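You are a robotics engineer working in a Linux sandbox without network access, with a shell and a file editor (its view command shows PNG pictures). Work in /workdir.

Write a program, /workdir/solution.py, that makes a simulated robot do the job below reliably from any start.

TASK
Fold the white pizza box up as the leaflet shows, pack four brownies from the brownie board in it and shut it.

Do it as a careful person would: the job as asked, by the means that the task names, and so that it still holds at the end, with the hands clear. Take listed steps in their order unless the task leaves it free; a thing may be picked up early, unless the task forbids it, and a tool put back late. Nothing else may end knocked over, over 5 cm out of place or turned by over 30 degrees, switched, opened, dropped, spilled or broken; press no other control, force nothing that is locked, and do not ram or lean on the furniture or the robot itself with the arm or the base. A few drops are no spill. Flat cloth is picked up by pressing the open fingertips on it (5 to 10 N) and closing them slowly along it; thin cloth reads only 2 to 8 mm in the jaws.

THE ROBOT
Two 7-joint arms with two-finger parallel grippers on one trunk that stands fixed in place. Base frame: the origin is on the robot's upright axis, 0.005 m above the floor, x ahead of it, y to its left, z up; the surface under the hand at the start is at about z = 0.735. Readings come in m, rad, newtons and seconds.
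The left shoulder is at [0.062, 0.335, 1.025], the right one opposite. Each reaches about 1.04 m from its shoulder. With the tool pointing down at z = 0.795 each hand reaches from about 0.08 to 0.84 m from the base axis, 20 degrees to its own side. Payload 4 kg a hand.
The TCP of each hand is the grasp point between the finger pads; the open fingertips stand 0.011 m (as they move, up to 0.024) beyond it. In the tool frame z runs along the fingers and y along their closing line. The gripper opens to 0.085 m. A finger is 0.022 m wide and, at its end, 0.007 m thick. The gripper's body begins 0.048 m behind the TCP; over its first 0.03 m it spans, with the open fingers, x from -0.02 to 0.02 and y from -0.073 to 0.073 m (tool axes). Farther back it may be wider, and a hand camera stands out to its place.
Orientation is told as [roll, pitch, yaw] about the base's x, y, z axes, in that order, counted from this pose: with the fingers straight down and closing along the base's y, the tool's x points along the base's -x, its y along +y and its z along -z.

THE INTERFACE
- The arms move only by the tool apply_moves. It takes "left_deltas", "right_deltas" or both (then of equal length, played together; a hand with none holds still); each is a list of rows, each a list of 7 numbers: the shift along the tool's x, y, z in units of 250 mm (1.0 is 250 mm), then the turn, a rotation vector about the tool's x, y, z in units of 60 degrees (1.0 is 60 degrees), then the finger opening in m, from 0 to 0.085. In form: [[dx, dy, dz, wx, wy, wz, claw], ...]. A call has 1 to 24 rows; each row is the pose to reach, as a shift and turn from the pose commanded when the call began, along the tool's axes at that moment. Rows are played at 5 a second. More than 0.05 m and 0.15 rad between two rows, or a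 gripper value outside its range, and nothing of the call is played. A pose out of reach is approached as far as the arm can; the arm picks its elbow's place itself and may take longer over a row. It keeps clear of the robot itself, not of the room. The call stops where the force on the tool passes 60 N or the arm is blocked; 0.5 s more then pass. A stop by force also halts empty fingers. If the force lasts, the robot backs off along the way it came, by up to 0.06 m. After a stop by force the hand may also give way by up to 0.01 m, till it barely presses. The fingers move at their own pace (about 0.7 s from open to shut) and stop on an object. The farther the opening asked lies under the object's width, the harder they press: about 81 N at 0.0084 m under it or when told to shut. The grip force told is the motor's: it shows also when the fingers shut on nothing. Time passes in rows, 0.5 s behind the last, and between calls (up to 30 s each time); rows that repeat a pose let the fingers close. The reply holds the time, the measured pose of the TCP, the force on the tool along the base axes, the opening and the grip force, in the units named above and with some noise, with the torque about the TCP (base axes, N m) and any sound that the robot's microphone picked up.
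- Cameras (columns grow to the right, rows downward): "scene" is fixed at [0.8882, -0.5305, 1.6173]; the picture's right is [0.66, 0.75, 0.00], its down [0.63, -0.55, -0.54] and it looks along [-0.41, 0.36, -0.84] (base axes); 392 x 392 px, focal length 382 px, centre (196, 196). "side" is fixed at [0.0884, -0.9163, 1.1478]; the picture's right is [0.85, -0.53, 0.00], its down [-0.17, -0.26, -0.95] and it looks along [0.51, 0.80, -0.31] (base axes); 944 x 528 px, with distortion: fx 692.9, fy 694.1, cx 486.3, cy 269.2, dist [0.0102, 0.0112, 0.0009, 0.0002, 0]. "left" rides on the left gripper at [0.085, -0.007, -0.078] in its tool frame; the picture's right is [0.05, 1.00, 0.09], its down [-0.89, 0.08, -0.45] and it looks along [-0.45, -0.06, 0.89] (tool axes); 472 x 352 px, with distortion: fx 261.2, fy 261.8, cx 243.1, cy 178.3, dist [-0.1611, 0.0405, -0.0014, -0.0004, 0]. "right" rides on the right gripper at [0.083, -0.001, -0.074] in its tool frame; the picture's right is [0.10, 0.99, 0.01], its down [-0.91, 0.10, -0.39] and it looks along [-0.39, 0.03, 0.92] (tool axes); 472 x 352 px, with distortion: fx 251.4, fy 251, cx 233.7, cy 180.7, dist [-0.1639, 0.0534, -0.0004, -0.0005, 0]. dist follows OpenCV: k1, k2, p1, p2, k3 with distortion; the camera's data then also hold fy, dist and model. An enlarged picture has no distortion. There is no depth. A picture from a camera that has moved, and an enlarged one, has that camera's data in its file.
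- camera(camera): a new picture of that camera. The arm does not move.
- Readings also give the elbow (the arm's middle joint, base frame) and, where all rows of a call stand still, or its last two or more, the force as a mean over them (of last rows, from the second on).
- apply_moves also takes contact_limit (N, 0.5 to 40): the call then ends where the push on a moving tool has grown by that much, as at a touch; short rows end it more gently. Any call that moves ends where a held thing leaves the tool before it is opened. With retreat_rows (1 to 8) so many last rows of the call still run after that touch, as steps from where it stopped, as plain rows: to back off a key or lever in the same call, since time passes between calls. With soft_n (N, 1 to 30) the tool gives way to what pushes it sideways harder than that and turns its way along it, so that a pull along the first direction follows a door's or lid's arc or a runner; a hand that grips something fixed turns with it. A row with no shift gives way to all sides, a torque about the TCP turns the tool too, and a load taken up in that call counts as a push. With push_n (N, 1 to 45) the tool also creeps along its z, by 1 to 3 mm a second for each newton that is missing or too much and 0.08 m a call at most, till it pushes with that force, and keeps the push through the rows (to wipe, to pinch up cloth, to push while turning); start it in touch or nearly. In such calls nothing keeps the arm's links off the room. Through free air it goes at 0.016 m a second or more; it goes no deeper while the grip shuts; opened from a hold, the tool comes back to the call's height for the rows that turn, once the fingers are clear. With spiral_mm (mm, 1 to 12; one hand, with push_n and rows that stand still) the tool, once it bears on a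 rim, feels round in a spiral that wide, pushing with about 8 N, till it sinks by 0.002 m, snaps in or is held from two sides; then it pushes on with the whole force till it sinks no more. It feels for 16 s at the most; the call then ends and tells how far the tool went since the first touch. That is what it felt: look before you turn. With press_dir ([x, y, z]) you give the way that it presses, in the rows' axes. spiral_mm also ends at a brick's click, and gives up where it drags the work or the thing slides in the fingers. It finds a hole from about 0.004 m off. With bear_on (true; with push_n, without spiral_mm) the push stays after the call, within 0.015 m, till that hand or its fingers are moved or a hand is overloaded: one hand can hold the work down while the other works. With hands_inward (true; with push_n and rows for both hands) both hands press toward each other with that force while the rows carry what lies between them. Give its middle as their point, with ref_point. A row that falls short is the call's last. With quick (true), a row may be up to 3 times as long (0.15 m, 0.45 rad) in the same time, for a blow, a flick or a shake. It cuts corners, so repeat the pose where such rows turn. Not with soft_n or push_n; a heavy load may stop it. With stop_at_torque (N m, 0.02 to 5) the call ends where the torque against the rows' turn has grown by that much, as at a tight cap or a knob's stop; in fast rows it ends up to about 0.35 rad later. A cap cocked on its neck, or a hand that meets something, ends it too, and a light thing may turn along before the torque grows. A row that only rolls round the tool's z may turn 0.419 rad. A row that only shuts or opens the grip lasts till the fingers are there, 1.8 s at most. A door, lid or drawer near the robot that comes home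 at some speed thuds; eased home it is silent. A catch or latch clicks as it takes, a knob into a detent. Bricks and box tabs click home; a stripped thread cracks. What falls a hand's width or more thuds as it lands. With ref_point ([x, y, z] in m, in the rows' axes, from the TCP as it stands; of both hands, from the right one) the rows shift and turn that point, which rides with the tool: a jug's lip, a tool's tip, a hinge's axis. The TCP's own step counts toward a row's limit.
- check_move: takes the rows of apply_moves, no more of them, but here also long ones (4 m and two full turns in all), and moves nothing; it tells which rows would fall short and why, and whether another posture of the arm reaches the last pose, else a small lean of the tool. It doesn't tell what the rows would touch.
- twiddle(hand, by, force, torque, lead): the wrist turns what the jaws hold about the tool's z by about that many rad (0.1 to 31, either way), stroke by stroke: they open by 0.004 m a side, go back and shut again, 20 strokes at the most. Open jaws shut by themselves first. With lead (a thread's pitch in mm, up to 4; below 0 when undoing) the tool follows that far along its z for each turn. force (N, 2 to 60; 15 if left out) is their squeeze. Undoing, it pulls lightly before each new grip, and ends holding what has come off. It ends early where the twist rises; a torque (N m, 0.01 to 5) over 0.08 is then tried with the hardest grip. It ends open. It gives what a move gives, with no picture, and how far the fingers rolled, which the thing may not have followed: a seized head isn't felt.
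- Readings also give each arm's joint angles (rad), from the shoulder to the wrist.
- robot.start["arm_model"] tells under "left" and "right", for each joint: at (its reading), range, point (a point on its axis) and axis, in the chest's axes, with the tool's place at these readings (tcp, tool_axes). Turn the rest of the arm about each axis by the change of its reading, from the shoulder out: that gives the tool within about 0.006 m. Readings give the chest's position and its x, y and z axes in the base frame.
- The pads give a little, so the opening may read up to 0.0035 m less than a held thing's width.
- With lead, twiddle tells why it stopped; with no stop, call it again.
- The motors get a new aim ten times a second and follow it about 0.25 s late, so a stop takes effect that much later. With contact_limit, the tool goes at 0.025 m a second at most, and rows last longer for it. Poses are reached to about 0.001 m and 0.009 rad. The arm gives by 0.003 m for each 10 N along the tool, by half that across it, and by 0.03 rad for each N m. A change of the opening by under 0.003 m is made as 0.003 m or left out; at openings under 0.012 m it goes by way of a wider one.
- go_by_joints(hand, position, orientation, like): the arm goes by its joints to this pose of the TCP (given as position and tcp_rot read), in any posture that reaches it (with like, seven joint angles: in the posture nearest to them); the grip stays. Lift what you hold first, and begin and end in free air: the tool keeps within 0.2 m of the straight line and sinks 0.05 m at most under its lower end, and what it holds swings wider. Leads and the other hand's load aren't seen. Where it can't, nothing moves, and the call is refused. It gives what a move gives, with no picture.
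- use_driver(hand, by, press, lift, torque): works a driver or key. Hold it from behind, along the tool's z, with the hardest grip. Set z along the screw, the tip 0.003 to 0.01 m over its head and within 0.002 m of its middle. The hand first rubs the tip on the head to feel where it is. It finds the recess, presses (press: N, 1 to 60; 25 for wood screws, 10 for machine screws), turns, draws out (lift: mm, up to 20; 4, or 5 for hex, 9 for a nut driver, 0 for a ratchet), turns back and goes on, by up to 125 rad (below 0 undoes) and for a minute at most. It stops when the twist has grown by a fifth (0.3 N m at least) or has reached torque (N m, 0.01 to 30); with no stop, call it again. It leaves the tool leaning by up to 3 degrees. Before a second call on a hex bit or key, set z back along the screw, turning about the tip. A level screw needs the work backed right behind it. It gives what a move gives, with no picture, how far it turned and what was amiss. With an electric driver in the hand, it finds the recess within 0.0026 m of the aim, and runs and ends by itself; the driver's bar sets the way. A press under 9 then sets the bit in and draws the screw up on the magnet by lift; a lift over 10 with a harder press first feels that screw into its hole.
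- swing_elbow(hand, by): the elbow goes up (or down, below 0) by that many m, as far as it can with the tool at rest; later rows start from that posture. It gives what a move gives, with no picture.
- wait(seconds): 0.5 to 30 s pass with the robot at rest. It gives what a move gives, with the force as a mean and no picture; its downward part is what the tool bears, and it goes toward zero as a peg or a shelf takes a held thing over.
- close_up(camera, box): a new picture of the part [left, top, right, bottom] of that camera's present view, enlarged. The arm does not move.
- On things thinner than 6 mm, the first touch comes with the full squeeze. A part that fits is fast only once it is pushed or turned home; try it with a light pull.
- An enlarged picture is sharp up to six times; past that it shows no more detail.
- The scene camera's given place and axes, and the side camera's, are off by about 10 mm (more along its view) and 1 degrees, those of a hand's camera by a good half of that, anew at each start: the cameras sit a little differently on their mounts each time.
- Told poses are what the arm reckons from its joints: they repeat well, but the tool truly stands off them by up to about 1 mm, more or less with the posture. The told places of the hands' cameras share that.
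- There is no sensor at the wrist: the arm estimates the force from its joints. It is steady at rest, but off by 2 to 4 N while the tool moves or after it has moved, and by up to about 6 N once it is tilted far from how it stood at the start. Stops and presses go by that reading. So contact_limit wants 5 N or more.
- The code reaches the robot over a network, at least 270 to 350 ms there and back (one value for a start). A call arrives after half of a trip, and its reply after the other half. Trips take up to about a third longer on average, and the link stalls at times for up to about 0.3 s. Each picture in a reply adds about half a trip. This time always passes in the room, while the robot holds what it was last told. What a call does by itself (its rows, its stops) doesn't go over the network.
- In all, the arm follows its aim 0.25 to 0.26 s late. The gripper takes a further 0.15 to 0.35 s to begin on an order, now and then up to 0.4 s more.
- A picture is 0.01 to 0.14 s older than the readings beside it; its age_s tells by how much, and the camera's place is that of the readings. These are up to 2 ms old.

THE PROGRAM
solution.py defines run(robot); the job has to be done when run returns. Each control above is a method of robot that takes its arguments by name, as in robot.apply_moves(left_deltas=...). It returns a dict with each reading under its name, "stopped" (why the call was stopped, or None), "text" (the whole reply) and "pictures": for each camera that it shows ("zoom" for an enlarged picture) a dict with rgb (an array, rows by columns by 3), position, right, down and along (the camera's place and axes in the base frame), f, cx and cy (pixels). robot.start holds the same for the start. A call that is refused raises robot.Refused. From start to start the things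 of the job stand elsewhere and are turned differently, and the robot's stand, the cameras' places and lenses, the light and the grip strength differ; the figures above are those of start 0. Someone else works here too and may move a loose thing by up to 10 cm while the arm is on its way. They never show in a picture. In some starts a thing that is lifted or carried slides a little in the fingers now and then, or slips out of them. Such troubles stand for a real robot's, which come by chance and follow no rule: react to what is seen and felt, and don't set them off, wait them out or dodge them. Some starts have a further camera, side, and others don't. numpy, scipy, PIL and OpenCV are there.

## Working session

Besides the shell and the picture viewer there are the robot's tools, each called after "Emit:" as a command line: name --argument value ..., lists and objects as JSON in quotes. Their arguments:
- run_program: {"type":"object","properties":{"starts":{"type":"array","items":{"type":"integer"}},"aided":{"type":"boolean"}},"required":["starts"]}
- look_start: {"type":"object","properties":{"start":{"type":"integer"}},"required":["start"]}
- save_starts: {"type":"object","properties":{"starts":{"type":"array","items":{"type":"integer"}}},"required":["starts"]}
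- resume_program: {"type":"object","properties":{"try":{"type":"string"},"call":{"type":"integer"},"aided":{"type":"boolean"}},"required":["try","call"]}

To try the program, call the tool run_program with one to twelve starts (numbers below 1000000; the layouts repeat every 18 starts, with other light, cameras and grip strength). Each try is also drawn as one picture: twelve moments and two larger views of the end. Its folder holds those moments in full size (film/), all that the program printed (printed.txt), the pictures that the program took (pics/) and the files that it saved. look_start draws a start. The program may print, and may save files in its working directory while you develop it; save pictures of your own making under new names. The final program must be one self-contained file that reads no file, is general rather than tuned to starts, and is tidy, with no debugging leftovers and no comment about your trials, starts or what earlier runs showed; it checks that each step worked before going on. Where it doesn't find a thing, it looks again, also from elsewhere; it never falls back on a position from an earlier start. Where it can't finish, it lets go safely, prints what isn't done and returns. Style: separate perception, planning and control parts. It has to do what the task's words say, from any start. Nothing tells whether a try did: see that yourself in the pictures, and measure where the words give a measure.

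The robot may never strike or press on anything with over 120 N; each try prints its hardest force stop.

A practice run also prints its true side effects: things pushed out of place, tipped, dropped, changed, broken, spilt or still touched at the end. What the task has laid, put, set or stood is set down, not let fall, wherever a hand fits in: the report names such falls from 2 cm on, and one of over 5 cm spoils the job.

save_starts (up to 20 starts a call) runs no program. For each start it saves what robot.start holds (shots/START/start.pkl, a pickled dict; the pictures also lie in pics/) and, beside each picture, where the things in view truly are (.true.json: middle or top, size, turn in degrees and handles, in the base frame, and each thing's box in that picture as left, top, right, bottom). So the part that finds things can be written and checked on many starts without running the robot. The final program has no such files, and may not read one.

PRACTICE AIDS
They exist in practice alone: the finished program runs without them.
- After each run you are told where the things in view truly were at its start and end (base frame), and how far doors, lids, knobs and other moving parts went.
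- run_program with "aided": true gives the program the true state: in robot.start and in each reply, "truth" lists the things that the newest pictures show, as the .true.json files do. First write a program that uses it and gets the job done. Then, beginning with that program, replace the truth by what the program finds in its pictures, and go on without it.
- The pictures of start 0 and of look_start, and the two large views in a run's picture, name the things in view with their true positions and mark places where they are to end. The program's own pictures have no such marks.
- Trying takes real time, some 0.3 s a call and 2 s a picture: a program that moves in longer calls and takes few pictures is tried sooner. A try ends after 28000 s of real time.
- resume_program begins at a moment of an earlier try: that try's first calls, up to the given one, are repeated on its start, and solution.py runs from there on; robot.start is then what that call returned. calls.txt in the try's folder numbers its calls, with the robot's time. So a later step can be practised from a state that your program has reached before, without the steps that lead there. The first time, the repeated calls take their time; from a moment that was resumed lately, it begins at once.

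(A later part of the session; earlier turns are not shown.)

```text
truly, parts that move: white pizza box back wall turns from 90 (shut) to 0 (open) degrees: -0 at the start, -0.2 to 87.6 on the way, 87.3 at the end; white pizza box left back ear turns from 90 (shut) to 0 (open) degrees: 0 at the start, -7.7 to 171.7 on the way, 89.3 at the end; white pizza box left side turns from 90 (shut) to 0 (open) degrees: 0 at the start, 0 to 138.1 on the way, 89.6 at the end; white pizza box lid turns from 90 (shut) to 0 (open) degrees: 0 at the start, 0 to 95.4 on the way, 95.4 at the end; white pizza box left lid wing turns from 90 (shut) to 0 (open) degrees: 0 at the start, 0 to 172 on the way, 92.4 at the end; white pizza box right back ear turns from 90 (shut) to 0 (open) degrees: 0 at the start, -6.5 to 172 on the way, 89.3 at the end; white pizza box right side turns from 90 (shut) to 0 (open) degrees: 0 at the start, 0 to 137.5 on the way, 89.6 at the end; white pizza box front wall turns from 90 (shut) to 0 (open) degrees: -0 at the start, -0 to 90.5 on the way, 89.3 at the end
Trying again: the brownie slips in the fingers.
The box is folded, packed and shut.

start 97: the program ran to its end; ended at 1052 s after 526 calls; force stops 0; side effects: none; picture: runs/152_start97/film.png
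truly, at the start (base frame, m): white pizza box middle [0.49, 0.038, 0.746], turned -55.0 degrees; brownie middle [0.427, -0.333, 0.769], turned -6.0 degrees; white pizza box inside top [0.492, 0.039, 0.747], turned -55.0 degrees; brownie middle [0.356, -0.279, 0.769], turned 161.0 degrees; brownie middle [0.483, -0.262, 0.769], turned -172.0 degrees; brownie middle [0.437, -0.191, 0.769], turned -93.0 degrees; white pizza box wall top middle [0.39, -0.033, 0.746], turned to -0.0 degrees (shut 90.0, open 0.0); white pizza box front wall middle [0.41, -0.019, 0.746], turned to -0.0 degrees (shut 90.0, open 0.0); white pizza box inner wall middle [0.37, -0.047, 0.746], turned to 0.0 degrees (shut 90.0, open 0.0); white pizza box left front ear middle [0.346, 0.068, 0.746], turned to -0.0 degrees (shut 90.0, open 0.0); white pizza box right front ear middle [0.471, -0.108, 0.746], turned to -0.0 degrees (shut 90.0, open 0.0); white pizza box left side middle [0.428, 0.127, 0.746], turned to 0.0 degrees (shut 90.0, open 0.0); white pizza box right side middle [0.553, -0.05, 0.746], turned to 0.0 degrees (shut 90.0, open 0.0); brownie board middle [0.44, -0.275, 0.751], turned 143.0 degrees; white pizza box back wall middle [0.571, 0.095, 0.746], turned to -0.0 degrees (shut 90.0, open 0.0); white pizza box left back ear middle [0.508, 0.183, 0.746], turned to 0.0 degrees (shut 90.0, open 0.0)
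truly, at the end (base frame, m): white pizza box middle [0.497, 0.113, 0.746], turned 3.0 degrees; brownie middle [0.46, 0.147, 0.76], turned -177.0 degrees; white pizza box inside top [0.497, 0.115, 0.747], turned 3.0 degrees; brownie middle [0.531, 0.151, 0.76], turned -86.0 degrees; brownie middle [0.464, 0.087, 0.76], turned 4.0 degrees; brownie middle [0.533, 0.091, 0.76], turned -176.0 degrees; brownie board middle [0.44, -0.275, 0.751], turned 143.0 degrees; white pizza box back wall middle [0.493, 0.191, 0.768], turned to 87.2 degrees (shut 90.0, open 0.0); white pizza box left back ear middle [0.431, 0.183, 0.767], turned to 89.4 degrees (shut 90.0, open 0.0); white pizza box right back ear middle [0.555, 0.19, 0.767], turned to 89.4 degrees (shut 90.0, open 0.0); white pizza box lid middle [0.497, 0.12, 0.786], turned to 95.4 degrees (shut 90.0, open 0.0); white pizza box wall top middle [0.502, 0.04, 0.789], turned to 92.4 degrees (shut 90.0, open 0.0); white pizza box front wall middle [0.502, 0.036, 0.768], turned to 89.3 degrees (shut 90.0, open 0.0); white pizza box left front ear middle [0.443, 0.036, 0.767], turned to 89.6 degrees (shut 90.0, open 0.0); box leaflet middle [0.765, -0.44, 0.877], turned -109.0 degrees; white pizza box right lid wing middle [0.579, 0.123, 0.769], turned to 88.7 degrees (shut 90.0, open 0.0)
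truly, parts that move: white pizza box wall top turns from 90 (shut) to 0 (open) degrees: -0 at the start, -0 to 99.3 on the way, 92.4 at the end; white pizza box front wall turns from 90 (shut) to 0 (open) degrees: -0 at the start, -0 to 91.3 on the way, 89.3 at the end; white pizza box inner wall turns from 90 (shut) to 0 (open) degrees: 0 at the start, 0 to 107.8 on the way, 86.7 at the end; white pizza box left front ear turns from 90 (shut) to 0 (open) degrees: -0 at the start, -13 to 142.5 on the way, 89.6 at the end; white pizza box right front ear turns from 90 (shut) to 0 (open) degrees: -0 at the start, -16.6 to 142.8 on the way, 89.6 at the end; white pizza box left side turns from 90 (shut) to 0 (open) degrees: 0 at the start, 0 to 140.5 on the way, 90.8 at the end; white pizza box right side turns from 90 (shut) to 0 (open) degrees: 0 at the start, 0 to 141.9 on the way, 91 at the end; white pizza box back wall turns from 90 (shut) to 0 (open) degrees: -0 at the start, -0.1 to 87.9 on the way, 87.2 at the end
Trying again: the brownie slips in the fingers.
Trying again: the brownie slips in the fingers.
Trying again: the brownie slips in the fingers.
Trying again: the brownie slips in the fingers.
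The box is folded, packed and shut.

start 98: the program ran to its end; ended at 635 s after 303 calls; force stops 0; side effects: none; picture: runs/152_start98/film.png
truly, at the start (base frame, m): white pizza box middle [0.531, 0.191, 0.741], turned -100.0 degrees; brownie middle [0.425, -0.118, 0.764], turned -172.0 degrees; white pizza box inside top [0.533, 0.191, 0.742], turned -100.0 degrees; brownie middle [0.493, -0.177, 0.764], turned -79.0 degrees; brownie middle [0.35, -0.161, 0.764], turned -179.0 degrees; brownie middle [0.416, -0.237, 0.764], turned -153.0 degrees; white pizza box right side middle [0.512, 0.084, 0.741], turned to 0.0 degrees (shut 90.0, open 0.0); white pizza box front wall middle [0.434, 0.208, 0.741], turned to -0.0 degrees (shut 90.0, open 0.0); white pizza box back wall middle [0.628, 0.174, 0.741], turned to -0.0 degrees (shut 90.0, open 0.0); white pizza box wall top middle [0.41, 0.212, 0.741], turned to -0.0 degrees (shut 90.0, open 0.0); white pizza box right front ear middle [0.414, 0.102, 0.741], turned to -0.0 degrees (shut 90.0, open 0.0); white pizza box right back ear middle [0.609, 0.068, 0.741], turned to 0.0 degrees (shut 90.0, open 0.0); white pizza box left side middle [0.55, 0.298, 0.741], turned to 0.0 degrees (shut 90.0, open 0.0); white pizza box inner wall middle [0.386, 0.216, 0.741], turned to 0.0 degrees (shut 90.0, open 0.0); white pizza box left front ear middle [0.451, 0.315, 0.741], turned to -0.0 degrees (shut 90.0, open 0.0); white pizza box left back ear middle [0.646, 0.28, 0.741], turned to 0.0 degrees (shut 90.0, open 0.0)
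truly, at the end (base frame, m): white pizza box middle [0.52, 0.176, 0.741], turned -94.0 degrees; brownie middle [0.425, -0.118, 0.764], turned -172.0 degrees; white pizza box inside top [0.522, 0.176, 0.742], turned -94.0 degrees; brownie middle [0.493, -0.177, 0.764], turned -79.0 degrees; brownie middle [0.35, -0.161, 0.764], turned -179.0 degrees; brownie middle [0.416, -0.237, 0.764], turned -153.0 degrees; white pizza box inner wall middle [0.383, 0.186, 0.771], turned to 0.2 degrees (shut 90.0, open 0.0); white pizza box left back ear middle [0.597, 0.236, 0.766], turned to 92.3 degrees (shut 90.0, open 0.0); white pizza box right front ear middle [0.436, 0.118, 0.767], turned to 75.7 degrees (shut 90.0, open 0.0); white pizza box left front ear middle [0.445, 0.246, 0.766], turned to 74.9 degrees (shut 90.0, open 0.0); white pizza box wall top middle [0.4, 0.185, 0.752], turned to 35.8 degrees (shut 90.0, open 0.0); white pizza box front wall middle [0.423, 0.183, 0.745], turned to 12.0 degrees (shut 90.0, open 0.0); white pizza box right back ear middle [0.587, 0.104, 0.766], turned to 92.7 degrees (shut 90.0, open 0.0); white pizza box back wall middle [0.618, 0.168, 0.741], turned to 0.0 degrees (shut 90.0, open 0.0); white pizza box left side middle [0.527, 0.266, 0.762], turned to 80.3 degrees (shut 90.0, open 0.0); white pizza box right side middle [0.514, 0.086, 0.762], turned to 80.2 degrees (shut 90.0, open 0.0)
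truly, parts that move: white pizza box right side turns from 90 (shut) to 0 (open) degrees: 0 at the start, 0 to 136.4 on the way, 80.2 at the end; white pizza box front wall turns from 90 (shut) to 0 (open) degrees: -0 at the start, -0 to 31.7 on the way, 12 at the end; white pizza box back wall turns from 90 (shut) to 0 (open) degrees: -0 at the start, -0 to -0 on the way, 0 at the end; white pizza box wall top turns from 90 (shut) to 0 (open) degrees: -0 at the start, -0 to 74.5 on the way, 35.8 at the end; white pizza box right front ear turns from 90 (shut) to 0 (open) degrees: -0 at the start, -4.3 to 142.6 on the way, 75.7 at the end; white pizza box right back ear turns from 90 (shut) to 0 (open) degrees: 0 at the start, -4.2 to 172 on the way, 92.7 at the end; white pizza box left side turns from 90 (shut) to 0 (open) degrees: 0 at the start, 0 to 136.6 on the way, 80.3 at the end; white pizza box inner wall turns from 90 (shut) to 0 (open) degrees: 0 at the start, -0.1 to 12.3 on the way, 0.2 at the end
Trying again: the card isn't between the fingers as it should be.
Trying again: the card isn't between the fingers as it should be.
Trying again: the card isn't between the fingers as it should be.
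Trying again: the card isn't between the fingers as it should be.
Stopped: the card isn't between the fingers as it should be. Not done: locking the front wall, raising the lid, folding the lid's flaps, packing the brownies, shutting the box.

start 99: the program ran to its end; ended at 910 s after 423 calls; force stops 0; side effects: none; picture: runs/152_start99/film.png
truly, at the start (base frame, m): white pizza box middle [0.597, 0.124, 0.751], turned -3.0 degrees; brownie middle [0.549, -0.224, 0.775], turned 73.0 degrees; white pizza box inside top [0.597, 0.126, 0.753], turned -3.0 degrees; brownie middle [0.648, -0.216, 0.775], turned -81.0 degrees; brownie middle [0.511, -0.166, 0.775], turned -146.0 degrees; brownie middle [0.588, -0.127, 0.775], turned 32.0 degrees; white pizza box left side middle [0.489, 0.131, 0.751], turned to 0.0 degrees (shut 90.0, open 0.0); white pizza box left back ear middle [0.495, 0.228, 0.751], turned to 0.0 degrees (shut 90.0, open 0.0); brownie board middle [0.575, -0.18, 0.756], turned 104.0 degrees; white pizza box back wall middle [0.603, 0.222, 0.751], turned to -0.0 degrees (shut 90.0, open 0.0); white pizza box left front ear middle [0.484, 0.03, 0.751], turned to -0.0 degrees (shut 90.0, open 0.0); white pizza box left lid wing middle [0.511, 0.324, 0.751], turned to 0.0 degrees (shut 90.0, open 0.0); white pizza box front wall middle [0.592, 0.026, 0.751], turned to -0.0 degrees (shut 90.0, open 0.0); white pizza box lid middle [0.609, 0.315, 0.751], turned to 0.0 degrees (shut 90.0, open 0.0); white pizza box wall top middle [0.59, 0.001, 0.751], turned to -0.0 degrees (shut 90.0, open 0.0); white pizza box right side middle [0.705, 0.118, 0.751], turned to 0.0 degrees (shut 90.0, open 0.0)
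truly, at the end (base frame, m): white pizza box middle [0.471, 0.212, 0.751], turned -20.0 degrees; brownie middle [0.45, 0.255, 0.766], turned -110.0 degrees; white pizza box inside top [0.472, 0.213, 0.753], turned -20.0 degrees; brownie middle [0.517, 0.234, 0.766], turned 70.0 degrees; brownie middle [0.431, 0.203, 0.766], turned 161.0 degrees; brownie middle [0.496, 0.178, 0.766], turned 70.0 degrees; white pizza box left back ear middle [0.438, 0.302, 0.773], turned to 89.4 degrees (shut 90.0, open 0.0); white pizza box back wall middle [0.498, 0.285, 0.773], turned to 87.3 degrees (shut 90.0, open 0.0); brownie board middle [0.575, -0.18, 0.756], turned 104.0 degrees; white pizza box lid middle [0.474, 0.218, 0.791], turned to 95.4 degrees (shut 90.0, open 0.0); white pizza box right back ear middle [0.555, 0.259, 0.773], turned to 89.4 degrees (shut 90.0, open 0.0); white pizza box left lid wing middle [0.397, 0.245, 0.774], turned to 93.2 degrees (shut 90.0, open 0.0); white pizza box left side middle [0.39, 0.242, 0.773], turned to 89.6 degrees (shut 90.0, open 0.0); white pizza box right lid wing middle [0.55, 0.188, 0.774], turned to 91.1 degrees (shut 90.0, open 0.0); white pizza box right side middle [0.552, 0.182, 0.773], turned to 89.6 degrees (shut 90.0, open 0.0); white pizza box wall top middle [0.446, 0.143, 0.794], turned to 87.1 degrees (shut 90.0, open 0.0)
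truly, parts that move: white pizza box left side turns from 90 (shut) to 0 (open) degrees: 0 at the start, 0 to 138 on the way, 89.6 at the end; white pizza box left back ear turns from 90 (shut) to 0 (open) degrees: 0 at the start, -7.5 to 171.9 on the way, 89.4 at the end; white pizza box back wall turns from 90 (shut) to 0 (open) degrees: -0 at the start, -0.3 to 89.9 on the way, 87.3 at the end; white pizza box left front ear turns from 90 (shut) to 0 (open) degrees: -0 at the start, -7.5 to 141.6 on the way, 89.5 at the end; white pizza box left lid wing turns from 90 (shut) to 0 (open) degrees: 0 at the start, 0 to 172 on the way, 93.2 at the end; white pizza box front wall turns from 90 (shut) to 0 (open) degrees: -0 at the start, -0 to 90.9 on the way, 89.3 at the end; white pizza box lid turns from 90 (shut) to 0 (open) degrees: 0 at the start, 0 to 95.4 on the way, 95.4 at the end; white pizza box wall top turns from 90 (shut) to 0 (open) degrees: -0 at the start, -0 to 98.7 on the way, 87.1 at the end
The box is folded, packed and shut.

start 100: the program ran to its end; ended at 887 s after 417 calls; force stops 0; side effects: none; picture: runs/152_start100/film.png
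truly, at the start (base frame, m): white pizza box middle [0.558, 0.07, 0.732], turned -117.0 degrees; brownie middle [0.51, -0.238, 0.757], turned -116.0 degrees; white pizza box inside top [0.56, 0.069, 0.733], turned -117.0 degrees; brownie middle [0.589, -0.336, 0.757], turned 118.0 degrees; brownie middle [0.426, -0.309, 0.757], turned 129.0 degrees; brownie middle [0.483, -0.401, 0.757], turned 131.0 degrees; brownie board middle [0.508, -0.313, 0.737], turned 34.0 degrees; white pizza box right front ear middle [0.42, 0.019, 0.732], turned to -0.0 degrees (shut 90.0, open 0.0); white pizza box inner wall middle [0.427, 0.136, 0.732], turned to 0.0 degrees (shut 90.0, open 0.0); white pizza box wall top middle [0.449, 0.125, 0.732], turned to -0.0 degrees (shut 90.0, open 0.0); white pizza box front wall middle [0.471, 0.114, 0.732], turned to -0.0 degrees (shut 90.0, open 0.0); white pizza box right side middle [0.51, -0.027, 0.732], turned to 0.0 degrees (shut 90.0, open 0.0); white pizza box left front ear middle [0.518, 0.211, 0.732], turned to -0.0 degrees (shut 90.0, open 0.0); white pizza box right back ear middle [0.597, -0.071, 0.732], turned to 0.0 degrees (shut 90.0, open 0.0); white pizza box left side middle [0.607, 0.166, 0.732], turned to 0.0 degrees (shut 90.0, open 0.0); white pizza box back wall middle [0.646, 0.025, 0.732], turned to -0.0 degrees (shut 90.0, open 0.0)
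truly, at the end (base frame, m): white pizza box middle [0.5, 0.098, 0.732], turned -2.0 degrees; brownie middle [0.467, 0.138, 0.747], turned -91.0 degrees; white pizza box inside top [0.5, 0.1, 0.733], turned -2.0 degrees; brownie middle [0.536, 0.136, 0.747], turned 89.0 degrees; brownie middle [0.465, 0.077, 0.747], turned 89.0 degrees; brownie middle [0.535, 0.077, 0.747], turned 88.0 degrees; brownie board middle [0.508, -0.313, 0.737], turned 34.0 degrees; white pizza box back wall middle [0.502, 0.176, 0.753], turned to 87.3 degrees (shut 90.0, open 0.0); white pizza box left back ear middle [0.44, 0.174, 0.753], turned to 89.5 degrees (shut 90.0, open 0.0); white pizza box right back ear middle [0.565, 0.17, 0.753], turned to 89.5 degrees (shut 90.0, open 0.0); white pizza box wall top middle [0.498, 0.025, 0.775], turned to 88.1 degrees (shut 90.0, open 0.0); white pizza box front wall middle [0.498, 0.022, 0.753], turned to 89.3 degrees (shut 90.0, open 0.0); white pizza box lid middle [0.501, 0.106, 0.771], turned to 95.3 degrees (shut 90.0, open 0.0); white pizza box inner wall middle [0.498, 0.029, 0.754], turned to 90.9 degrees (shut 90.0, open 0.0); white pizza box left front ear middle [0.439, 0.027, 0.753], turned to 89.5 degrees (shut 90.0, open 0.0); white pizza box right front ear middle [0.558, 0.023, 0.753], turned to 89.5 degrees (shut 90.0, open 0.0)
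truly, parts that move: white pizza box right front ear turns from 90 (shut) to 0 (open) degrees: -0 at the start, -8.9 to 141.3 on the way, 89.5 at the end; white pizza box inner wall turns from 90 (shut) to 0 (open) degrees: 0 at the start, 0 to 108.7 on the way, 90.9 at the end; white pizza box wall top turns from 90 (shut) to 0 (open) degrees: -0 at the start, -0 to 98.5 on the way, 88.1 at the end; white pizza box front wall turns from 90 (shut) to 0 (open) degrees: -0 at the start, -0 to 91 on the way, 89.3 at the end; white pizza box right side turns from 90 (shut) to 0 (open) degrees: 0 at the start, 0 to 138.6 on the way, 89.6 at the end; white pizza box left front ear turns from 90 (shut) to 0 (open) degrees: -0 at the start, -7 to 144.1 on the way, 89.5 at the end; white pizza box right back ear turns from 90 (shut) to 0 (open) degrees: 0 at the start, -8.9 to 172 on the way, 89.5 at the end; white pizza box left side turns from 90 (shut) to 0 (open) degrees: 0 at the start, 0 to 137.7 on the way, 89.6 at the end
The box is folded, packed and shut.

start 101: the program ran to its end; ended at 938 s after 412 calls; force stops 0; side effects: none; picture: runs/152_start101/film.png
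truly, at the start (base frame, m): white pizza box middle [0.527, 0.032, 0.742], turned 26.0 degrees; brownie middle [0.477, -0.361, 0.766], turned -20.0 degrees; white pizza box inside top [0.526, 0.033, 0.743], turned 26.0 degrees; brownie middle [0.578, -0.209, 0.766], turned -111.0 degrees; brownie middle [0.563, -0.355, 0.766], turned -153.0 degrees; brownie middle [0.473, -0.244, 0.766], turned 117.0 degrees; brownie board middle [0.518, -0.29, 0.746], turned -174.0 degrees; white pizza box left back ear middle [0.387, 0.073, 0.742], turned to 0.0 degrees (shut 90.0, open 0.0); white pizza box left side middle [0.429, -0.015, 0.742], turned to 0.0 degrees (shut 90.0, open 0.0); white pizza box left lid wing middle [0.354, 0.164, 0.742], turned to 0.0 degrees (shut 90.0, open 0.0); white pizza box back wall middle [0.484, 0.12, 0.742], turned to -0.0 degrees (shut 90.0, open 0.0); white pizza box left front ear middle [0.473, -0.105, 0.742], turned to -0.0 degrees (shut 90.0, open 0.0); white pizza box lid middle [0.444, 0.204, 0.742], turned to 0.0 degrees (shut 90.0, open 0.0); white pizza box front wall middle [0.569, -0.057, 0.742], turned to -0.0 degrees (shut 90.0, open 0.0); white pizza box wall top middle [0.58, -0.079, 0.742], turned to -0.0 degrees (shut 90.0, open 0.0); box leaflet middle [0.862, -0.372, 0.873], turned -98.0 degrees
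truly, at the end (base frame, m): white pizza box middle [0.501, 0.112, 0.742], turned -3.0 degrees; brownie middle [0.469, 0.15, 0.757], turned -3.0 degrees; white pizza box inside top [0.501, 0.113, 0.743], turned -3.0 degrees; brownie middle [0.539, 0.146, 0.757], turned -93.0 degrees; brownie middle [0.466, 0.09, 0.757], turned 177.0 degrees; brownie middle [0.536, 0.088, 0.757], turned 87.0 degrees; brownie board middle [0.518, -0.29, 0.746], turned -174.0 degrees; white pizza box back wall middle [0.505, 0.189, 0.764], turned to 87.2 degrees (shut 90.0, open 0.0); white pizza box left back ear middle [0.442, 0.188, 0.763], turned to 89.4 degrees (shut 90.0, open 0.0); white pizza box right back ear middle [0.567, 0.182, 0.763], turned to 89.4 degrees (shut 90.0, open 0.0); white pizza box lid middle [0.502, 0.119, 0.782], turned to 94.9 degrees (shut 90.0, open 0.0); white pizza box wall top middle [0.498, 0.038, 0.785], turned to 88.4 degrees (shut 90.0, open 0.0); white pizza box left lid wing middle [0.42, 0.12, 0.766], turned to 91.7 degrees (shut 90.0, open 0.0); white pizza box front wall middle [0.498, 0.035, 0.764], turned to 89.3 degrees (shut 90.0, open 0.0); white pizza box left side middle [0.415, 0.116, 0.764], turned to 89.5 degrees (shut 90.0, open 0.0); white pizza box inner wall middle [0.498, 0.042, 0.764], turned to 90.6 degrees (shut 90.0, open 0.0)
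truly, parts that move: white pizza box left back ear turns from 90 (shut) to 0 (open) degrees: 0 at the start, -7.9 to 172 on the way, 89.4 at the end; white pizza box left side turns from 90 (shut) to 0 (open) degrees: 0 at the start, 0 to 138.2 on the way, 89.5 at the end; white pizza box left lid wing turns from 90 (shut) to 0 (open) degrees: 0 at the start, 0 to 172 on the way, 91.7 at the end; white pizza box back wall turns from 90 (shut) to 0 (open) degrees: -0 at the start, -0.3 to 87.2 on the way, 87.2 at the end; white pizza box left front ear turns from 90 (shut) to 0 (open) degrees: -0 at the start, -7.9 to 140.9 on the way, 89.5 at the end; white pizza box lid turns from 90 (shut) to 0 (open) degrees: 0 at the start, 0 to 94.9 on the way, 94.9 at the end; white pizza box front wall turns from 90 (shut) to 0 (open) degrees: -0 at the start, -0 to 90.6 on the way, 89.3 at the end; white pizza box wall top turns from 90 (shut) to 0 (open) degrees: -0 at the start, -0 to 98.1 on the way, 88.4 at the end
The box is folded, packed and shut.

start 102: the program ran to its end; ended at 963 s after 443 calls; force stops 0; side effects: none; picture: runs/152_start102/film.png
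truly, at the start (base frame, m): white pizza box middle [0.452, 0.146, 0.75], turned -70.0 degrees; brownie middle [0.513, -0.244, 0.773], turned -44.0 degrees; white pizza box inside top [0.453, 0.146, 0.752], turned -70.0 degrees; brownie middle [0.548, -0.108, 0.773], turned -62.0 degrees; brownie middle [0.475, -0.09, 0.773], turned 179.0 degrees; brownie middle [0.422, -0.172, 0.773], turned -33.0 degrees; brownie board middle [0.499, -0.161, 0.755], turned 73.0 degrees; white pizza box front wall middle [0.359, 0.112, 0.75], turned to -0.0 degrees (shut 90.0, open 0.0); white pizza box left side middle [0.415, 0.247, 0.75], turned to 0.0 degrees (shut 90.0, open 0.0); white pizza box wall top middle [0.336, 0.104, 0.75], turned to -0.0 degrees (shut 90.0, open 0.0); white pizza box back wall middle [0.544, 0.179, 0.75], turned to -0.0 degrees (shut 90.0, open 0.0); white pizza box right side middle [0.488, 0.044, 0.75], turned to 0.0 degrees (shut 90.0, open 0.0); white pizza box left front ear middle [0.321, 0.213, 0.75], turned to -0.0 degrees (shut 90.0, open 0.0); white pizza box inner wall middle [0.313, 0.096, 0.75], turned to -0.0 degrees (shut 90.0, open 0.0); white pizza box right front ear middle [0.394, 0.01, 0.75], turned to -0.0 degrees (shut 90.0, open 0.0); white pizza box left back ear middle [0.507, 0.28, 0.75], turned to 0.0 degrees (shut 90.0, open 0.0)
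truly, at the end (base frame, m): white pizza box middle [0.451, 0.173, 0.75], turned -30.0 degrees; brownie middle [0.44, 0.222, 0.765], turned -30.0 degrees; white pizza box inside top [0.452, 0.175, 0.752], turned -30.0 degrees; brownie middle [0.499, 0.185, 0.765], turned -30.0 degrees; brownie middle [0.409, 0.171, 0.765], turned 150.0 degrees; brownie middle [0.469, 0.135, 0.765], turned -30.0 degrees; brownie board middle [0.499, -0.161, 0.755], turned 73.0 degrees; white pizza box left back ear middle [0.434, 0.268, 0.772], turned to 89.5 degrees (shut 90.0, open 0.0); white pizza box back wall middle [0.49, 0.241, 0.772], turned to 87.3 degrees (shut 90.0, open 0.0); white pizza box lid middle [0.455, 0.179, 0.79], turned to 95.3 degrees (shut 90.0, open 0.0); white pizza box left lid wing middle [0.383, 0.218, 0.774], turned to 92.2 degrees (shut 90.0, open 0.0); white pizza box right back ear middle [0.542, 0.206, 0.772], turned to 89.5 degrees (shut 90.0, open 0.0); white pizza box left side middle [0.376, 0.216, 0.772], turned to 89.6 degrees (shut 90.0, open 0.0); white pizza box right lid wing middle [0.524, 0.137, 0.774], turned to 92.6 degrees (shut 90.0, open 0.0); white pizza box right side middle [0.527, 0.13, 0.772], turned to 89.6 degrees (shut 90.0, open 0.0); white pizza box wall top middle [0.415, 0.109, 0.794], turned to 87.6 degrees (shut 90.0, open 0.0)
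truly, parts that move: white pizza box front wall turns from 90 (shut) to 0 (open) degrees: -0 at the start, -0 to 91.6 on the way, 89.3 at the end; white pizza box left side turns from 90 (shut) to 0 (open) degrees: 0 at the start, 0 to 137.9 on the way, 89.6 at the end; white pizza box wall top turns from 90 (shut) to 0 (open) degrees: -0 at the start, -0 to 98.3 on the way, 87.6 at the end; white pizza box back wall turns from 90 (shut) to 0 (open) degrees: -0 at the start, -0.2 to 87.5 on the way, 87.3 at the end; white pizza box right side turns from 90 (shut) to 0 (open) degrees: 0 at the start, 0 to 136.5 on the way, 89.6 at the end; white pizza box left front ear turns from 90 (shut) to 0 (open) degrees: -0 at the start, -7.4 to 141.1 on the way, 89.5 at the end; white pizza box inner wall turns from 90 (shut) to 0 (open) degrees: -0 at the start, -0 to 108.1 on the way, 91.5 at the end; white pizza box right front ear turns from 90 (shut) to 0 (open) degrees: -0 at the start, -4.4 to 140.5 on the way, 89.5 at the end
Trying again: the brownie slips in the fingers.
The box is folded, packed and shut.

start 103: the program ran to its end; ended at 909 s after 415 calls; force stops 0; side effects: none; picture: runs/152_start103/film.png
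truly, at the start (base frame, m): white pizza box middle [0.486, 0.247, 0.748], turned 47.0 degrees; brownie middle [0.544, -0.138, 0.772], turned -22.0 degrees; white pizza box inside top [0.484, 0.249, 0.75], turned 47.0 degrees; brownie middle [0.463, -0.122, 0.772], turned 82.0 degrees; brownie middle [0.471, -0.252, 0.772], turned -83.0 degrees; brownie middle [0.578, -0.21, 0.772], turned -54.0 degrees; white pizza box front wall middle [0.558, 0.181, 0.748], turned to -0.0 degrees (shut 90.0, open 0.0); white pizza box wall top middle [0.576, 0.164, 0.748], turned to -0.0 degrees (shut 90.0, open 0.0); white pizza box left side middle [0.412, 0.168, 0.748], turned to 0.0 degrees (shut 90.0, open 0.0); white pizza box left front ear middle [0.486, 0.1, 0.748], turned to -0.0 degrees (shut 90.0, open 0.0); white pizza box inner wall middle [0.594, 0.147, 0.748], turned to 0.0 degrees (shut 90.0, open 0.0); white pizza box right side middle [0.559, 0.327, 0.748], turned to 0.0 degrees (shut 90.0, open 0.0); white pizza box back wall middle [0.414, 0.314, 0.748], turned to -0.0 degrees (shut 90.0, open 0.0); white pizza box right front ear middle [0.633, 0.258, 0.748], turned to -0.0 degrees (shut 90.0, open 0.0); white pizza box left back ear middle [0.341, 0.235, 0.748], turned to 0.0 degrees (shut 90.0, open 0.0); brownie board middle [0.516, -0.183, 0.753], turned 3.0 degrees
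truly, at the end (base frame, m): white pizza box middle [0.454, 0.174, 0.748], turned -31.0 degrees; brownie middle [0.445, 0.223, 0.763], turned 59.0 degrees; white pizza box inside top [0.455, 0.175, 0.75], turned -31.0 degrees; brownie middle [0.504, 0.189, 0.763], turned -30.0 degrees; brownie middle [0.413, 0.172, 0.763], turned -31.0 degrees; brownie middle [0.473, 0.137, 0.763], turned -121.0 degrees; brownie board middle [0.516, -0.183, 0.753], turned 3.0 degrees; white pizza box left back ear middle [0.438, 0.269, 0.77], turned to 89.4 degrees (shut 90.0, open 0.0); white pizza box back wall middle [0.494, 0.24, 0.77], turned to 88.7 degrees (shut 90.0, open 0.0); white pizza box lid middle [0.457, 0.179, 0.788], turned to 94.0 degrees (shut 90.0, open 0.0); white pizza box left lid wing middle [0.386, 0.218, 0.771], turned to 92.9 degrees (shut 90.0, open 0.0); white pizza box right back ear middle [0.545, 0.205, 0.77], turned to 89.4 degrees (shut 90.0, open 0.0); white pizza box left side middle [0.38, 0.218, 0.77], turned to 89.5 degrees (shut 90.0, open 0.0); white pizza box right lid wing middle [0.526, 0.136, 0.771], turned to 93.5 degrees (shut 90.0, open 0.0); white pizza box right side middle [0.529, 0.13, 0.77], turned to 89.5 degrees (shut 90.0, open 0.0); white pizza box wall top middle [0.417, 0.11, 0.791], turned to 89.0 degrees (shut 90.0, open 0.0)
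truly, parts that move: white pizza box front wall turns from 90 (shut) to 0 (open) degrees: -0 at the start, -0 to 90.8 on the way, 89.3 at the end; white pizza box wall top turns from 90 (shut) to 0 (open) degrees: -0 at the start, -0 to 98.8 on the way, 89 at the end; white pizza box left side turns from 90 (shut) to 0 (open) degrees: 0 at the start, 0 to 139.4 on the way, 89.5 at the end; white pizza box left front ear turns from 90 (shut) to 0 (open) degrees: -0 at the start, -10.6 to 144.2 on the way, 89.5 at the end; white pizza box inner wall turns from 90 (shut) to 0 (open) degrees: 0 at the start, 0 to 109.9 on the way, 90 at the end; white pizza box right side turns from 90 (shut) to 0 (open) degrees: 0 at the start, 0 to 139.8 on the way, 89.5 at the end; white pizza box back wall turns from 90 (shut) to 0 (open) degrees: -0 at the start, -0.2 to 89.1 on the way, 88.7 at the end; white pizza box right front ear turns from 90 (shut) to 0 (open) degrees: -0 at the start, -11.4 to 145.7 on the way, 89.5 at the end
The box is folded, packed and shut.

start 104: the program ran to its end; ended at 669 s after 313 calls; force stops 0; side effects: none; picture: runs/152_start104/film.png
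truly, at the start (base frame, m): white pizza box middle [0.524, 0.273, 0.749], turned -51.0 degrees; brownie middle [0.468, -0.218, 0.772], turned -157.0 degrees; white pizza box inside top [0.525, 0.274, 0.75], turned -51.0 degrees; brownie middle [0.396, -0.164, 0.772], turned -39.0 degrees; brownie middle [0.526, -0.166, 0.772], turned 129.0 degrees; brownie middle [0.459, -0.117, 0.772], turned -142.0 degrees; brownie board middle [0.474, -0.17, 0.753], turned 139.0 degrees; white pizza box front wall middle [0.447, 0.211, 0.749], turned to -0.0 degrees (shut 90.0, open 0.0); white pizza box wall top middle [0.428, 0.195, 0.749], turned to -0.0 degrees (shut 90.0, open 0.0); white pizza box inner wall middle [0.409, 0.18, 0.749], turned to 0.0 degrees (shut 90.0, open 0.0); white pizza box right front ear middle [0.514, 0.126, 0.749], turned to -0.0 degrees (shut 90.0, open 0.0); white pizza box right side middle [0.592, 0.189, 0.749], turned to 0.0 degrees (shut 90.0, open 0.0); box leaflet middle [0.751, -0.288, 0.88], turned -101.0 degrees; white pizza box left front ear middle [0.378, 0.293, 0.749], turned to -0.0 degrees (shut 90.0, open 0.0); white pizza box left side middle [0.456, 0.357, 0.749], turned to 0.0 degrees (shut 90.0, open 0.0); white pizza box back wall middle [0.6, 0.334, 0.749], turned to -0.0 degrees (shut 90.0, open 0.0)
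truly, at the end (base frame, m): white pizza box middle [0.46, 0.211, 0.749], turned -95.0 degrees; brownie middle [0.468, -0.218, 0.772], turned -157.0 degrees; white pizza box inside top [0.461, 0.211, 0.75], turned -95.0 degrees; brownie middle [0.396, -0.164, 0.772], turned -39.0 degrees; brownie middle [0.526, -0.166, 0.772], turned 129.0 degrees; brownie middle [0.459, -0.117, 0.772], turned -142.0 degrees; white pizza box left back ear middle [0.537, 0.269, 0.773], turned to 92.8 degrees (shut 90.0, open 0.0); white pizza box left side middle [0.467, 0.299, 0.77], turned to 83.8 degrees (shut 90.0, open 0.0); white pizza box right back ear middle [0.526, 0.141, 0.773], turned to 92.8 degrees (shut 90.0, open 0.0); white pizza box right side middle [0.452, 0.122, 0.77], turned to 83.8 degrees (shut 90.0, open 0.0); white pizza box left front ear middle [0.388, 0.279, 0.773], turned to 82.5 degrees (shut 90.0, open 0.0); white pizza box right lid wing middle [0.645, 0.097, 0.749], turned to 0.1 degrees (shut 90.0, open 0.0); white pizza box inner wall middle [0.379, 0.217, 0.795], turned to 64.2 degrees (shut 90.0, open 0.0); white pizza box back wall middle [0.558, 0.203, 0.749], turned to 0.0 degrees (shut 90.0, open 0.0); white pizza box left lid wing middle [0.661, 0.293, 0.749], turned to 0.0 degrees (shut 90.0, open 0.0); white pizza box right front ear middle [0.378, 0.155, 0.773], turned to 82.5 degrees (shut 90.0, open 0.0)
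truly, parts that move: white pizza box front wall turns from 90 (shut) to 0 (open) degrees: -0 at the start, -0 to 91.5 on the way, 52.3 at the end; white pizza box wall top turns from 90 (shut) to 0 (open) degrees: -0 at the start, -0 to 88.8 on the way, 49.7 at the end; white pizza box inner wall turns from 90 (shut) to 0 (open) degrees: 0 at the start, -0.1 to 110.9 on the way, 64.2 at the end; white pizza box right front ear turns from 90 (shut) to 0 (open) degrees: -0 at the start, -10.9 to 143.6 on the way, 82.5 at the end; white pizza box right side turns from 90 (shut) to 0 (open) degrees: 0 at the start, 0 to 139.5 on the way, 83.8 at the end; white pizza box left front ear turns from 90 (shut) to 0 (open) degrees: -0 at the start, -12.5 to 143.7 on the way, 82.5 at the end; white pizza box left side turns from 90 (shut) to 0 (open) degrees: 0 at the start, 0 to 140.3 on the way, 83.8 at the end; white pizza box back wall turns from 90 (shut) to 0 (open) degrees: -0 at the start, -0.1 to -0 on the way, 0 at the end
Trying again: the card isn't between the fingers as it should be.
Trying again: the card isn't between the fingers as it should be.
Trying again: the card isn't between the fingers as it should be.
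Trying again: the tabs haven't clicked in.
Stopped: the tabs haven't clicked in. Not done: locking the front wall, raising the lid, folding the lid's flaps, packing the brownies, shutting the box.

start 105: the program ran to its end; ended at 890 s after 413 calls; force stops 0; side effects: none; picture: runs/152_start105/film.png
truly, at the start (base frame, m): white pizza box middle [0.482, 0.128, 0.741], turned 10.0 degrees; brownie middle [0.586, -0.201, 0.765], turned 129.0 degrees; white pizza box inside top [0.482, 0.129, 0.742], turned 10.0 degrees; brownie middle [0.454, -0.223, 0.765], turned -31.0 degrees; brownie middle [0.483, -0.138, 0.765], turned -109.0 degrees; brownie middle [0.545, -0.27, 0.765], turned -23.0 degrees; white pizza box front wall middle [0.498, 0.031, 0.741], turned to -0.0 degrees (shut 90.0, open 0.0); white pizza box wall top middle [0.502, 0.006, 0.741], turned to -0.0 degrees (shut 90.0, open 0.0); white pizza box left front ear middle [0.392, 0.011, 0.741], turned to -0.0 degrees (shut 90.0, open 0.0); white pizza box inner wall middle [0.507, -0.018, 0.741], turned to 0.0 degrees (shut 90.0, open 0.0); white pizza box left side middle [0.375, 0.11, 0.741], turned to 0.0 degrees (shut 90.0, open 0.0); white pizza box right front ear middle [0.605, 0.047, 0.741], turned to -0.0 degrees (shut 90.0, open 0.0); white pizza box right side middle [0.589, 0.146, 0.741], turned to 0.0 degrees (shut 90.0, open 0.0); white pizza box back wall middle [0.466, 0.224, 0.741], turned to -0.0 degrees (shut 90.0, open 0.0); white pizza box left back ear middle [0.359, 0.206, 0.741], turned to 0.0 degrees (shut 90.0, open 0.0); brownie board middle [0.515, -0.214, 0.745], turned -113.0 degrees
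truly, at the end (base frame, m): white pizza box middle [0.448, 0.171, 0.741], turned -30.0 degrees; brownie middle [0.434, 0.22, 0.756], turned -30.0 degrees; white pizza box inside top [0.448, 0.172, 0.742], turned -30.0 degrees; brownie middle [0.494, 0.185, 0.756], turned -30.0 degrees; brownie middle [0.403, 0.168, 0.756], turned -120.0 degrees; brownie middle [0.465, 0.133, 0.756], turned 150.0 degrees; brownie board middle [0.515, -0.214, 0.745], turned -113.0 degrees; white pizza box left back ear middle [0.431, 0.266, 0.762], turned to 89.3 degrees (shut 90.0, open 0.0); white pizza box back wall middle [0.487, 0.238, 0.763], turned to 87.4 degrees (shut 90.0, open 0.0); white pizza box lid middle [0.451, 0.177, 0.781], turned to 94.9 degrees (shut 90.0, open 0.0); white pizza box right back ear middle [0.538, 0.203, 0.762], turned to 89.3 degrees (shut 90.0, open 0.0); white pizza box left lid wing middle [0.379, 0.216, 0.764], turned to 90.2 degrees (shut 90.0, open 0.0); white pizza box left side middle [0.373, 0.214, 0.763], turned to 89.5 degrees (shut 90.0, open 0.0); white pizza box right lid wing middle [0.52, 0.134, 0.765], turned to 92.4 degrees (shut 90.0, open 0.0); white pizza box right side middle [0.522, 0.127, 0.763], turned to 89.5 degrees (shut 90.0, open 0.0); white pizza box wall top middle [0.411, 0.107, 0.784], turned to 88.9 degrees (shut 90.0, open 0.0)
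truly, parts that move: white pizza box front wall turns from 90 (shut) to 0 (open) degrees: -0 at the start, -0 to 90.6 on the way, 89.3 at the end; white pizza box wall top turns from 90 (shut) to 0 (open) degrees: -0 at the start, -0 to 98.7 on the way, 88.9 at the end; white pizza box left front ear turns from 90 (shut) to 0 (open) degrees: -0 at the start, -13.7 to 141.5 on the way, 89.5 at the end; white pizza box inner wall turns from 90 (shut) to 0 (open) degrees: 0 at the start, 0 to 110.5 on the way, 90.1 at the end; white pizza box left side turns from 90 (shut) to 0 (open) degrees: 0 at the start, 0 to 140.9 on the way, 89.5 at the end; white pizza box right front ear turns from 90 (shut) to 0 (open) degrees: -0 at the start, -13.4 to 144.8 on the way, 89.5 at the end; white pizza box right side turns from 90 (shut) to 0 (open) degrees: 0 at the start, 0 to 140.7 on the way, 89.5 at the end; white pizza box back wall turns from 90 (shut) to 0 (open) degrees: -0 at the start, -0 to 89.2 on the way, 87.4 at the end
The box is folded, packed and shut.
```

```bash
cd /workdir; grep -n "see_front" runs/152_start98/log.txt | head -3; awk '/fold_ears_of/{n++} n>=2' runs/152_start98/log.txt | cut -c1-200 | head -70
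```

```text
33:c140 t329 v37 see_front [13.5, 30.0] e(-0.3 -0.0 0.5 0.3) 
36:c142 t331 v38 see_front [13.5, 30.0] e(-0.3 -0.0 0.5 0.3) 
43:c175 t392 v43 see_front [13.5, 31.5] e(-0.1 -0.2 0.5 0.4) 
c123 t291 v32 fold_ears_of [0.5699999928474426, 0.49000000953674316] e(0.5 0.3 0.5 0.3) 
c123 t291 v32 slide_to_station 521,175,739,-94 e(0.5 0.3 0.5 0.3) 
c129 t303 v34 begin 2,2,36 gl0.89 e(0.5 0.3 0.5 0.3) 
c134 t318 v34 play r w50.3 g0 e(0.5 0.3 0.5 0.3) FW=10 WT=35
c138 t325 v36 locate 1.00 e(-0.3 -0.0 0.5 0.3) 
c140 t329 v37 see_front [13.5, 30.0] e(-0.3 -0.0 0.5 0.3) 
c140 t329 v37 slide_to_station 520,176,739,-94 e(-0.3 -0.0 0.5 0.3) 
c140 t329 v37 front_stands [0.0] e(-0.3 -0.0 0.5 0.3) 
c142 t331 v38 see_front [13.5, 30.0] e(-0.3 -0.0 0.5 0.3) 
c148 t341 v40 begin 2,1,37 gl0.80 e(-0.3 -0.0 0.5 0.3) 
c166 t376 v40 play r w6.8 g0 z7 11.4/35.8/0.2 tab(76.28 47.08) w6.8 F(0,0)  e(-0.3 -0.0 0.5 0.3) 
PRINT c166 Trying again: the card isn't between the fingers as it should be.
c173 t389 v42 locate 1.00 e(-0.1 -0.2 0.5 0.4) 
c173 t389 v42 slide_to_station 520,176,739,-94 e(-0.1 -0.2 0.5 0.4) 
c173 t389 v42 front_stands [0.0] e(-0.1 -0.2 0.5 0.4) 
c175 t392 v43 see_front [13.5, 31.5] e(-0.1 -0.2 0.5 0.4) 
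c181 t403 v45 begin 0,2,35 gl0.90 e(-0.1 -0.2 0.5 0.4) 
c199 t439 v45 play r w5.5 g0 z7 11.7/35.8/0.1 tab(76.10 47.43) w5.5 F(0,0)  e(-0.1 -0.2 0.5 0.4) 
PRINT c199 Trying again: the card isn't between the fingers as it should be.
c206 t451 v47 locate 1.00 e(-0.1 -0.0 0.5 0.3) 
c206 t451 v47 slide_to_station 520,176,739,-94 e(-0.1 -0.0 0.5 0.3) 
c206 t451 v47 front_stands [0.0] e(-0.1 -0.0 0.5 0.3) 
c208 t455 v48 see_front [13.5, 33.0] e(-0.1 -0.0 0.5 0.3) 
c214 t467 v50 begin -1,3,36 gl0.90 e(-0.1 -0.0 0.5 0.3) 
c232 t501 v50 play r w6.1 g0 z7 11.7/35.8/0.3 tab(75.99 47.53) w6.1 F(-1,-1)  e(-0.1 -0.0 0.5 0.3) 
PRINT c232 Trying again: the card isn't between the fingers as it should be.
c239 t514 v52 locate 1.00 e(0.0 -0.0 0.5 0.3) 
c239 t514 v52 slide_to_station 520,176,739,-94 e(0.0 -0.0 0.5 0.3) 
c239 t514 v52 front_stands [0.0] e(0.0 -0.0 0.5 0.3) 
c241 t517 v53 see_front [15.0, 30.0] e(0.0 -0.0 0.5 0.3) 
c248 t529 v55 begin 0,1,38 gl0.90 e(0.0 -0.0 0.5 0.3) 
c266 t564 v55 play r w5.5 g0 z7 11.8/35.8/0.2 tab(75.96 47.61) w5.5 F(-1,0)  e(0.0 -0.0 0.5 0.3) 
PRINT c266 Trying again: the card isn't between the fingers as it should be.
c273 t577 v57 locate 1.00 e(-0.1 -0.3 0.5 0.3) 
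c273 t577 v57 slide_to_station 520,176,739,-94 e(-0.1 -0.3 0.5 0.3) 
c273 t577 v57 front_stands [0.0] e(-0.1 -0.3 0.5 0.3) 
c275 t580 v58 see_front [15.0, 30.0] e(-0.1 -0.3 0.5 0.3) 
c281 t591 v60 begin -2,1,37 gl0.90 e(-0.1 -0.3 0.5 0.3) 
c299 t627 v60 play r w5.1 g0 z8 12.0/35.8/0.2 tab(75.80 47.88) w5.1 F(1,-1)  e(-0.1 -0.3 0.5 0.3) 
PRINT c299 Stopped: the card isn't between the fingers as it should be. Not done: locking the front wall, raising the lid, folding the lid's flaps, packing the brownies, shutting the box.
END FW=10 LBE=92 LFE=75 LS=80 RBE=92 RFE=75 RS=80 WT=35
```

```bash
cd /workdir; awk '/fold_ears_of/{n++} n>=2' runs/152_start104/log.txt | cut -c1-200 | head -80
```

```text
c124 t296 v32 fold_ears_of [0.6299999952316284, 0.4300000071525574] e(0.2 -0.0 0.5 -0.1) 
c124 t296 v32 slide_to_station 459,211,747,-95 e(0.2 -0.0 0.5 -0.1) 
c130 t308 v34 begin 2,0,35 gl1.00 e(0.2 -0.0 0.5 -0.1) 
c135 t323 v34 play r w50.5 g0 e(0.1 1.0 0.5 -0.1) FW=11 WT=34
c139 t330 v36 locate 0.88 e(-1.8 -0.2 0.5 -0.7) 
c141 t334 v37 see_front [18.0, 21.0] e(-1.8 -0.2 0.5 -0.7) 
c141 t334 v37 slide_to_station 460,209,747,-94 e(-1.8 -0.2 0.5 -0.7) 
c141 t334 v37 front_stands [0.0] e(-1.8 -0.2 0.5 -0.7) 
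c143 t337 v38 see_front [16.5, 22.5] e(-1.8 -0.2 0.5 -0.7) 
c149 t348 v40 begin 0,-2,34 gl1.00 e(-1.8 -0.2 0.5 -0.7) 
c167 t384 v40 play r w6.3 g0 z7 12.5/34.6/0.2 tab(76.18 47.83) w6.3 F(-2,0)  e(-1.8 -0.2 0.5 -0.7) 
PRINT c167 Trying again: the card isn't between the fingers as it should be.
c174 t396 v42 locate 0.90 e(-1.8 -0.1 0.5 -0.6) 
c174 t396 v42 slide_to_station 460,209,747,-94 e(-1.8 -0.1 0.5 -0.6) 
c174 t396 v42 front_stands [0.0] e(-1.8 -0.1 0.5 -0.6) 
c176 t401 v43 see_front [18.0, 24.0] e(-1.8 -0.1 0.5 -0.6) 
c182 t413 v45 begin 2,-1,36 gl1.00 e(-1.8 -0.1 0.5 -0.6) 
c200 t448 v45 play r w6.9 g0 z7 12.9/34.6/0.2 tab(75.85 48.36) w6.9 F(0,2)  e(-1.8 -0.1 0.5 -0.6) 
PRINT c200 Trying again: the card isn't between the fingers as it should be.
c207 t460 v47 locate 0.76 e(-2.0 -0.1 0.5 -0.7) 
c207 t460 v47 slide_to_station 460,209,747,-94 e(-2.0 -0.1 0.5 -0.7) 
c207 t460 v47 front_stands [0.0] e(-2.0 -0.1 0.5 -0.7) 
c209 t465 v48 see_front [18.0, 24.0] e(-2.0 -0.1 0.5 -0.7) 
c215 t477 v50 begin 1,0,33 gl1.00 e(-2.0 -0.1 0.5 -0.7) 
c233 t511 v50 play r w5.9 g0 z7 13.3/34.6/0.2 tab(75.52 48.89) w5.9 F(-2,0)  e(-2.0 -0.1 0.5 -0.7) 
PRINT c233 Trying again: the card isn't between the fingers as it should be.
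c240 t524 v52 locate 0.87 e(-1.6 0.0 0.5 -0.7) 
c240 t524 v52 slide_to_station 460,209,747,-94 e(-1.6 0.0 0.5 -0.7) 
c240 t524 v52 front_stands [0.0] e(-1.6 0.0 0.5 -0.7) 
c242 t528 v53 see_front [16.5, 27.0] e(-1.6 0.0 0.5 -0.7) 
c248 t540 v55 begin 1,-3,35 gl1.00 e(-1.6 0.0 0.5 -0.7) 
  ! c257 stopped in row 3 (right hand): the held thing left the tool; the commanded pose is now the measured one 
  ! c259 stopped in row 2 (right hand): the held thing left the tool; the commanded pose is now the measured one 
c268 t581 v55 play r w15.5 g42 z10 88.8/75.8/93.5 tab(-14.42 3.26) w15.5 F(-6,4)  e(-1.6 0.0 0.5 -0.7) FW=88 IW=93 LFE=89 LS=88 RFE=89 RS=88 WT=75
c272 t589 v55 play r w9.2 g36 z12 90.1/70.1/110.0 tab(-6.04 2.80) w9.2 F(3,-4)  e(-1.6 0.0 0.5 -0.7) IW=110 WT=70
c274 t595 v55 play r w13.9 g0 z21 89.7/69.9/108.4 tab(-7.40 2.89) w13.9 F(-2,40)  e(-1.6 0.0 0.5 -0.7) 
c278 t603 v55 play r w21.5 g0 z76 89.7/69.7/108.3 tab(-7.62 2.92) w21.5 F(-1,2)  e(-1.6 0.0 0.5 -0.7) 
c283 t613 v57 locate 0.96 e(-1.6 0.1 0.5 -0.6) 
PRINT c283 Trying again: the tabs haven't clicked in.
c288 t619 v59 locate 0.90 e(-1.7 0.0 0.5 -0.7) 
c288 t619 v59 slide_to_station 460,209,747,-94 e(-1.7 0.0 0.5 -0.7) 
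c288 t619 v59 front_stands [1.0] e(-1.7 0.0 0.5 -0.7) 
c294 t630 v61 begin 3,-2,35 gl1.00 e(-1.7 0.0 0.5 -0.7) 
c296 t634 v61 play r w10.6 g19 z8 89.8/69.5/108.7 tab(-7.46 2.92) w10.6 F(2,2)  e(-1.7 0.0 0.5 -0.7) 
c300 t640 v61 play r w9.2 g36 z10 90.0/69.2/110.9 tab(-6.00 2.91) w9.2 F(2,-7)  e(-1.7 0.0 0.5 -0.7) 
c302 t646 v61 play r w13.9 g0 z21 89.7/69.9/108.3 tab(-7.48 2.89) w13.9 F(-4,40)  e(-1.7 0.0 0.5 -0.7) 
c306 t655 v61 play r w21.5 g0 z74 89.7/69.7/108.2 tab(-7.70 2.92) w21.5 F(0,0)  e(-1.7 0.0 0.5 -0.7) 
c311 t664 v63 locate 0.94 e(-1.8 -0.1 0.5 -0.7) IW=64 LFE=82 LS=83 RFE=82 RS=83
PRINT c311 Stopped: the tabs haven't clicked in. Not done: locking the front wall, raising the lid, folding the lid's flaps, packing the brownies, shutting the box.
END FW=88 IW=64 LBE=92 LFE=82 LS=83 RBE=92 RFE=82 RS=83 WT=70
```

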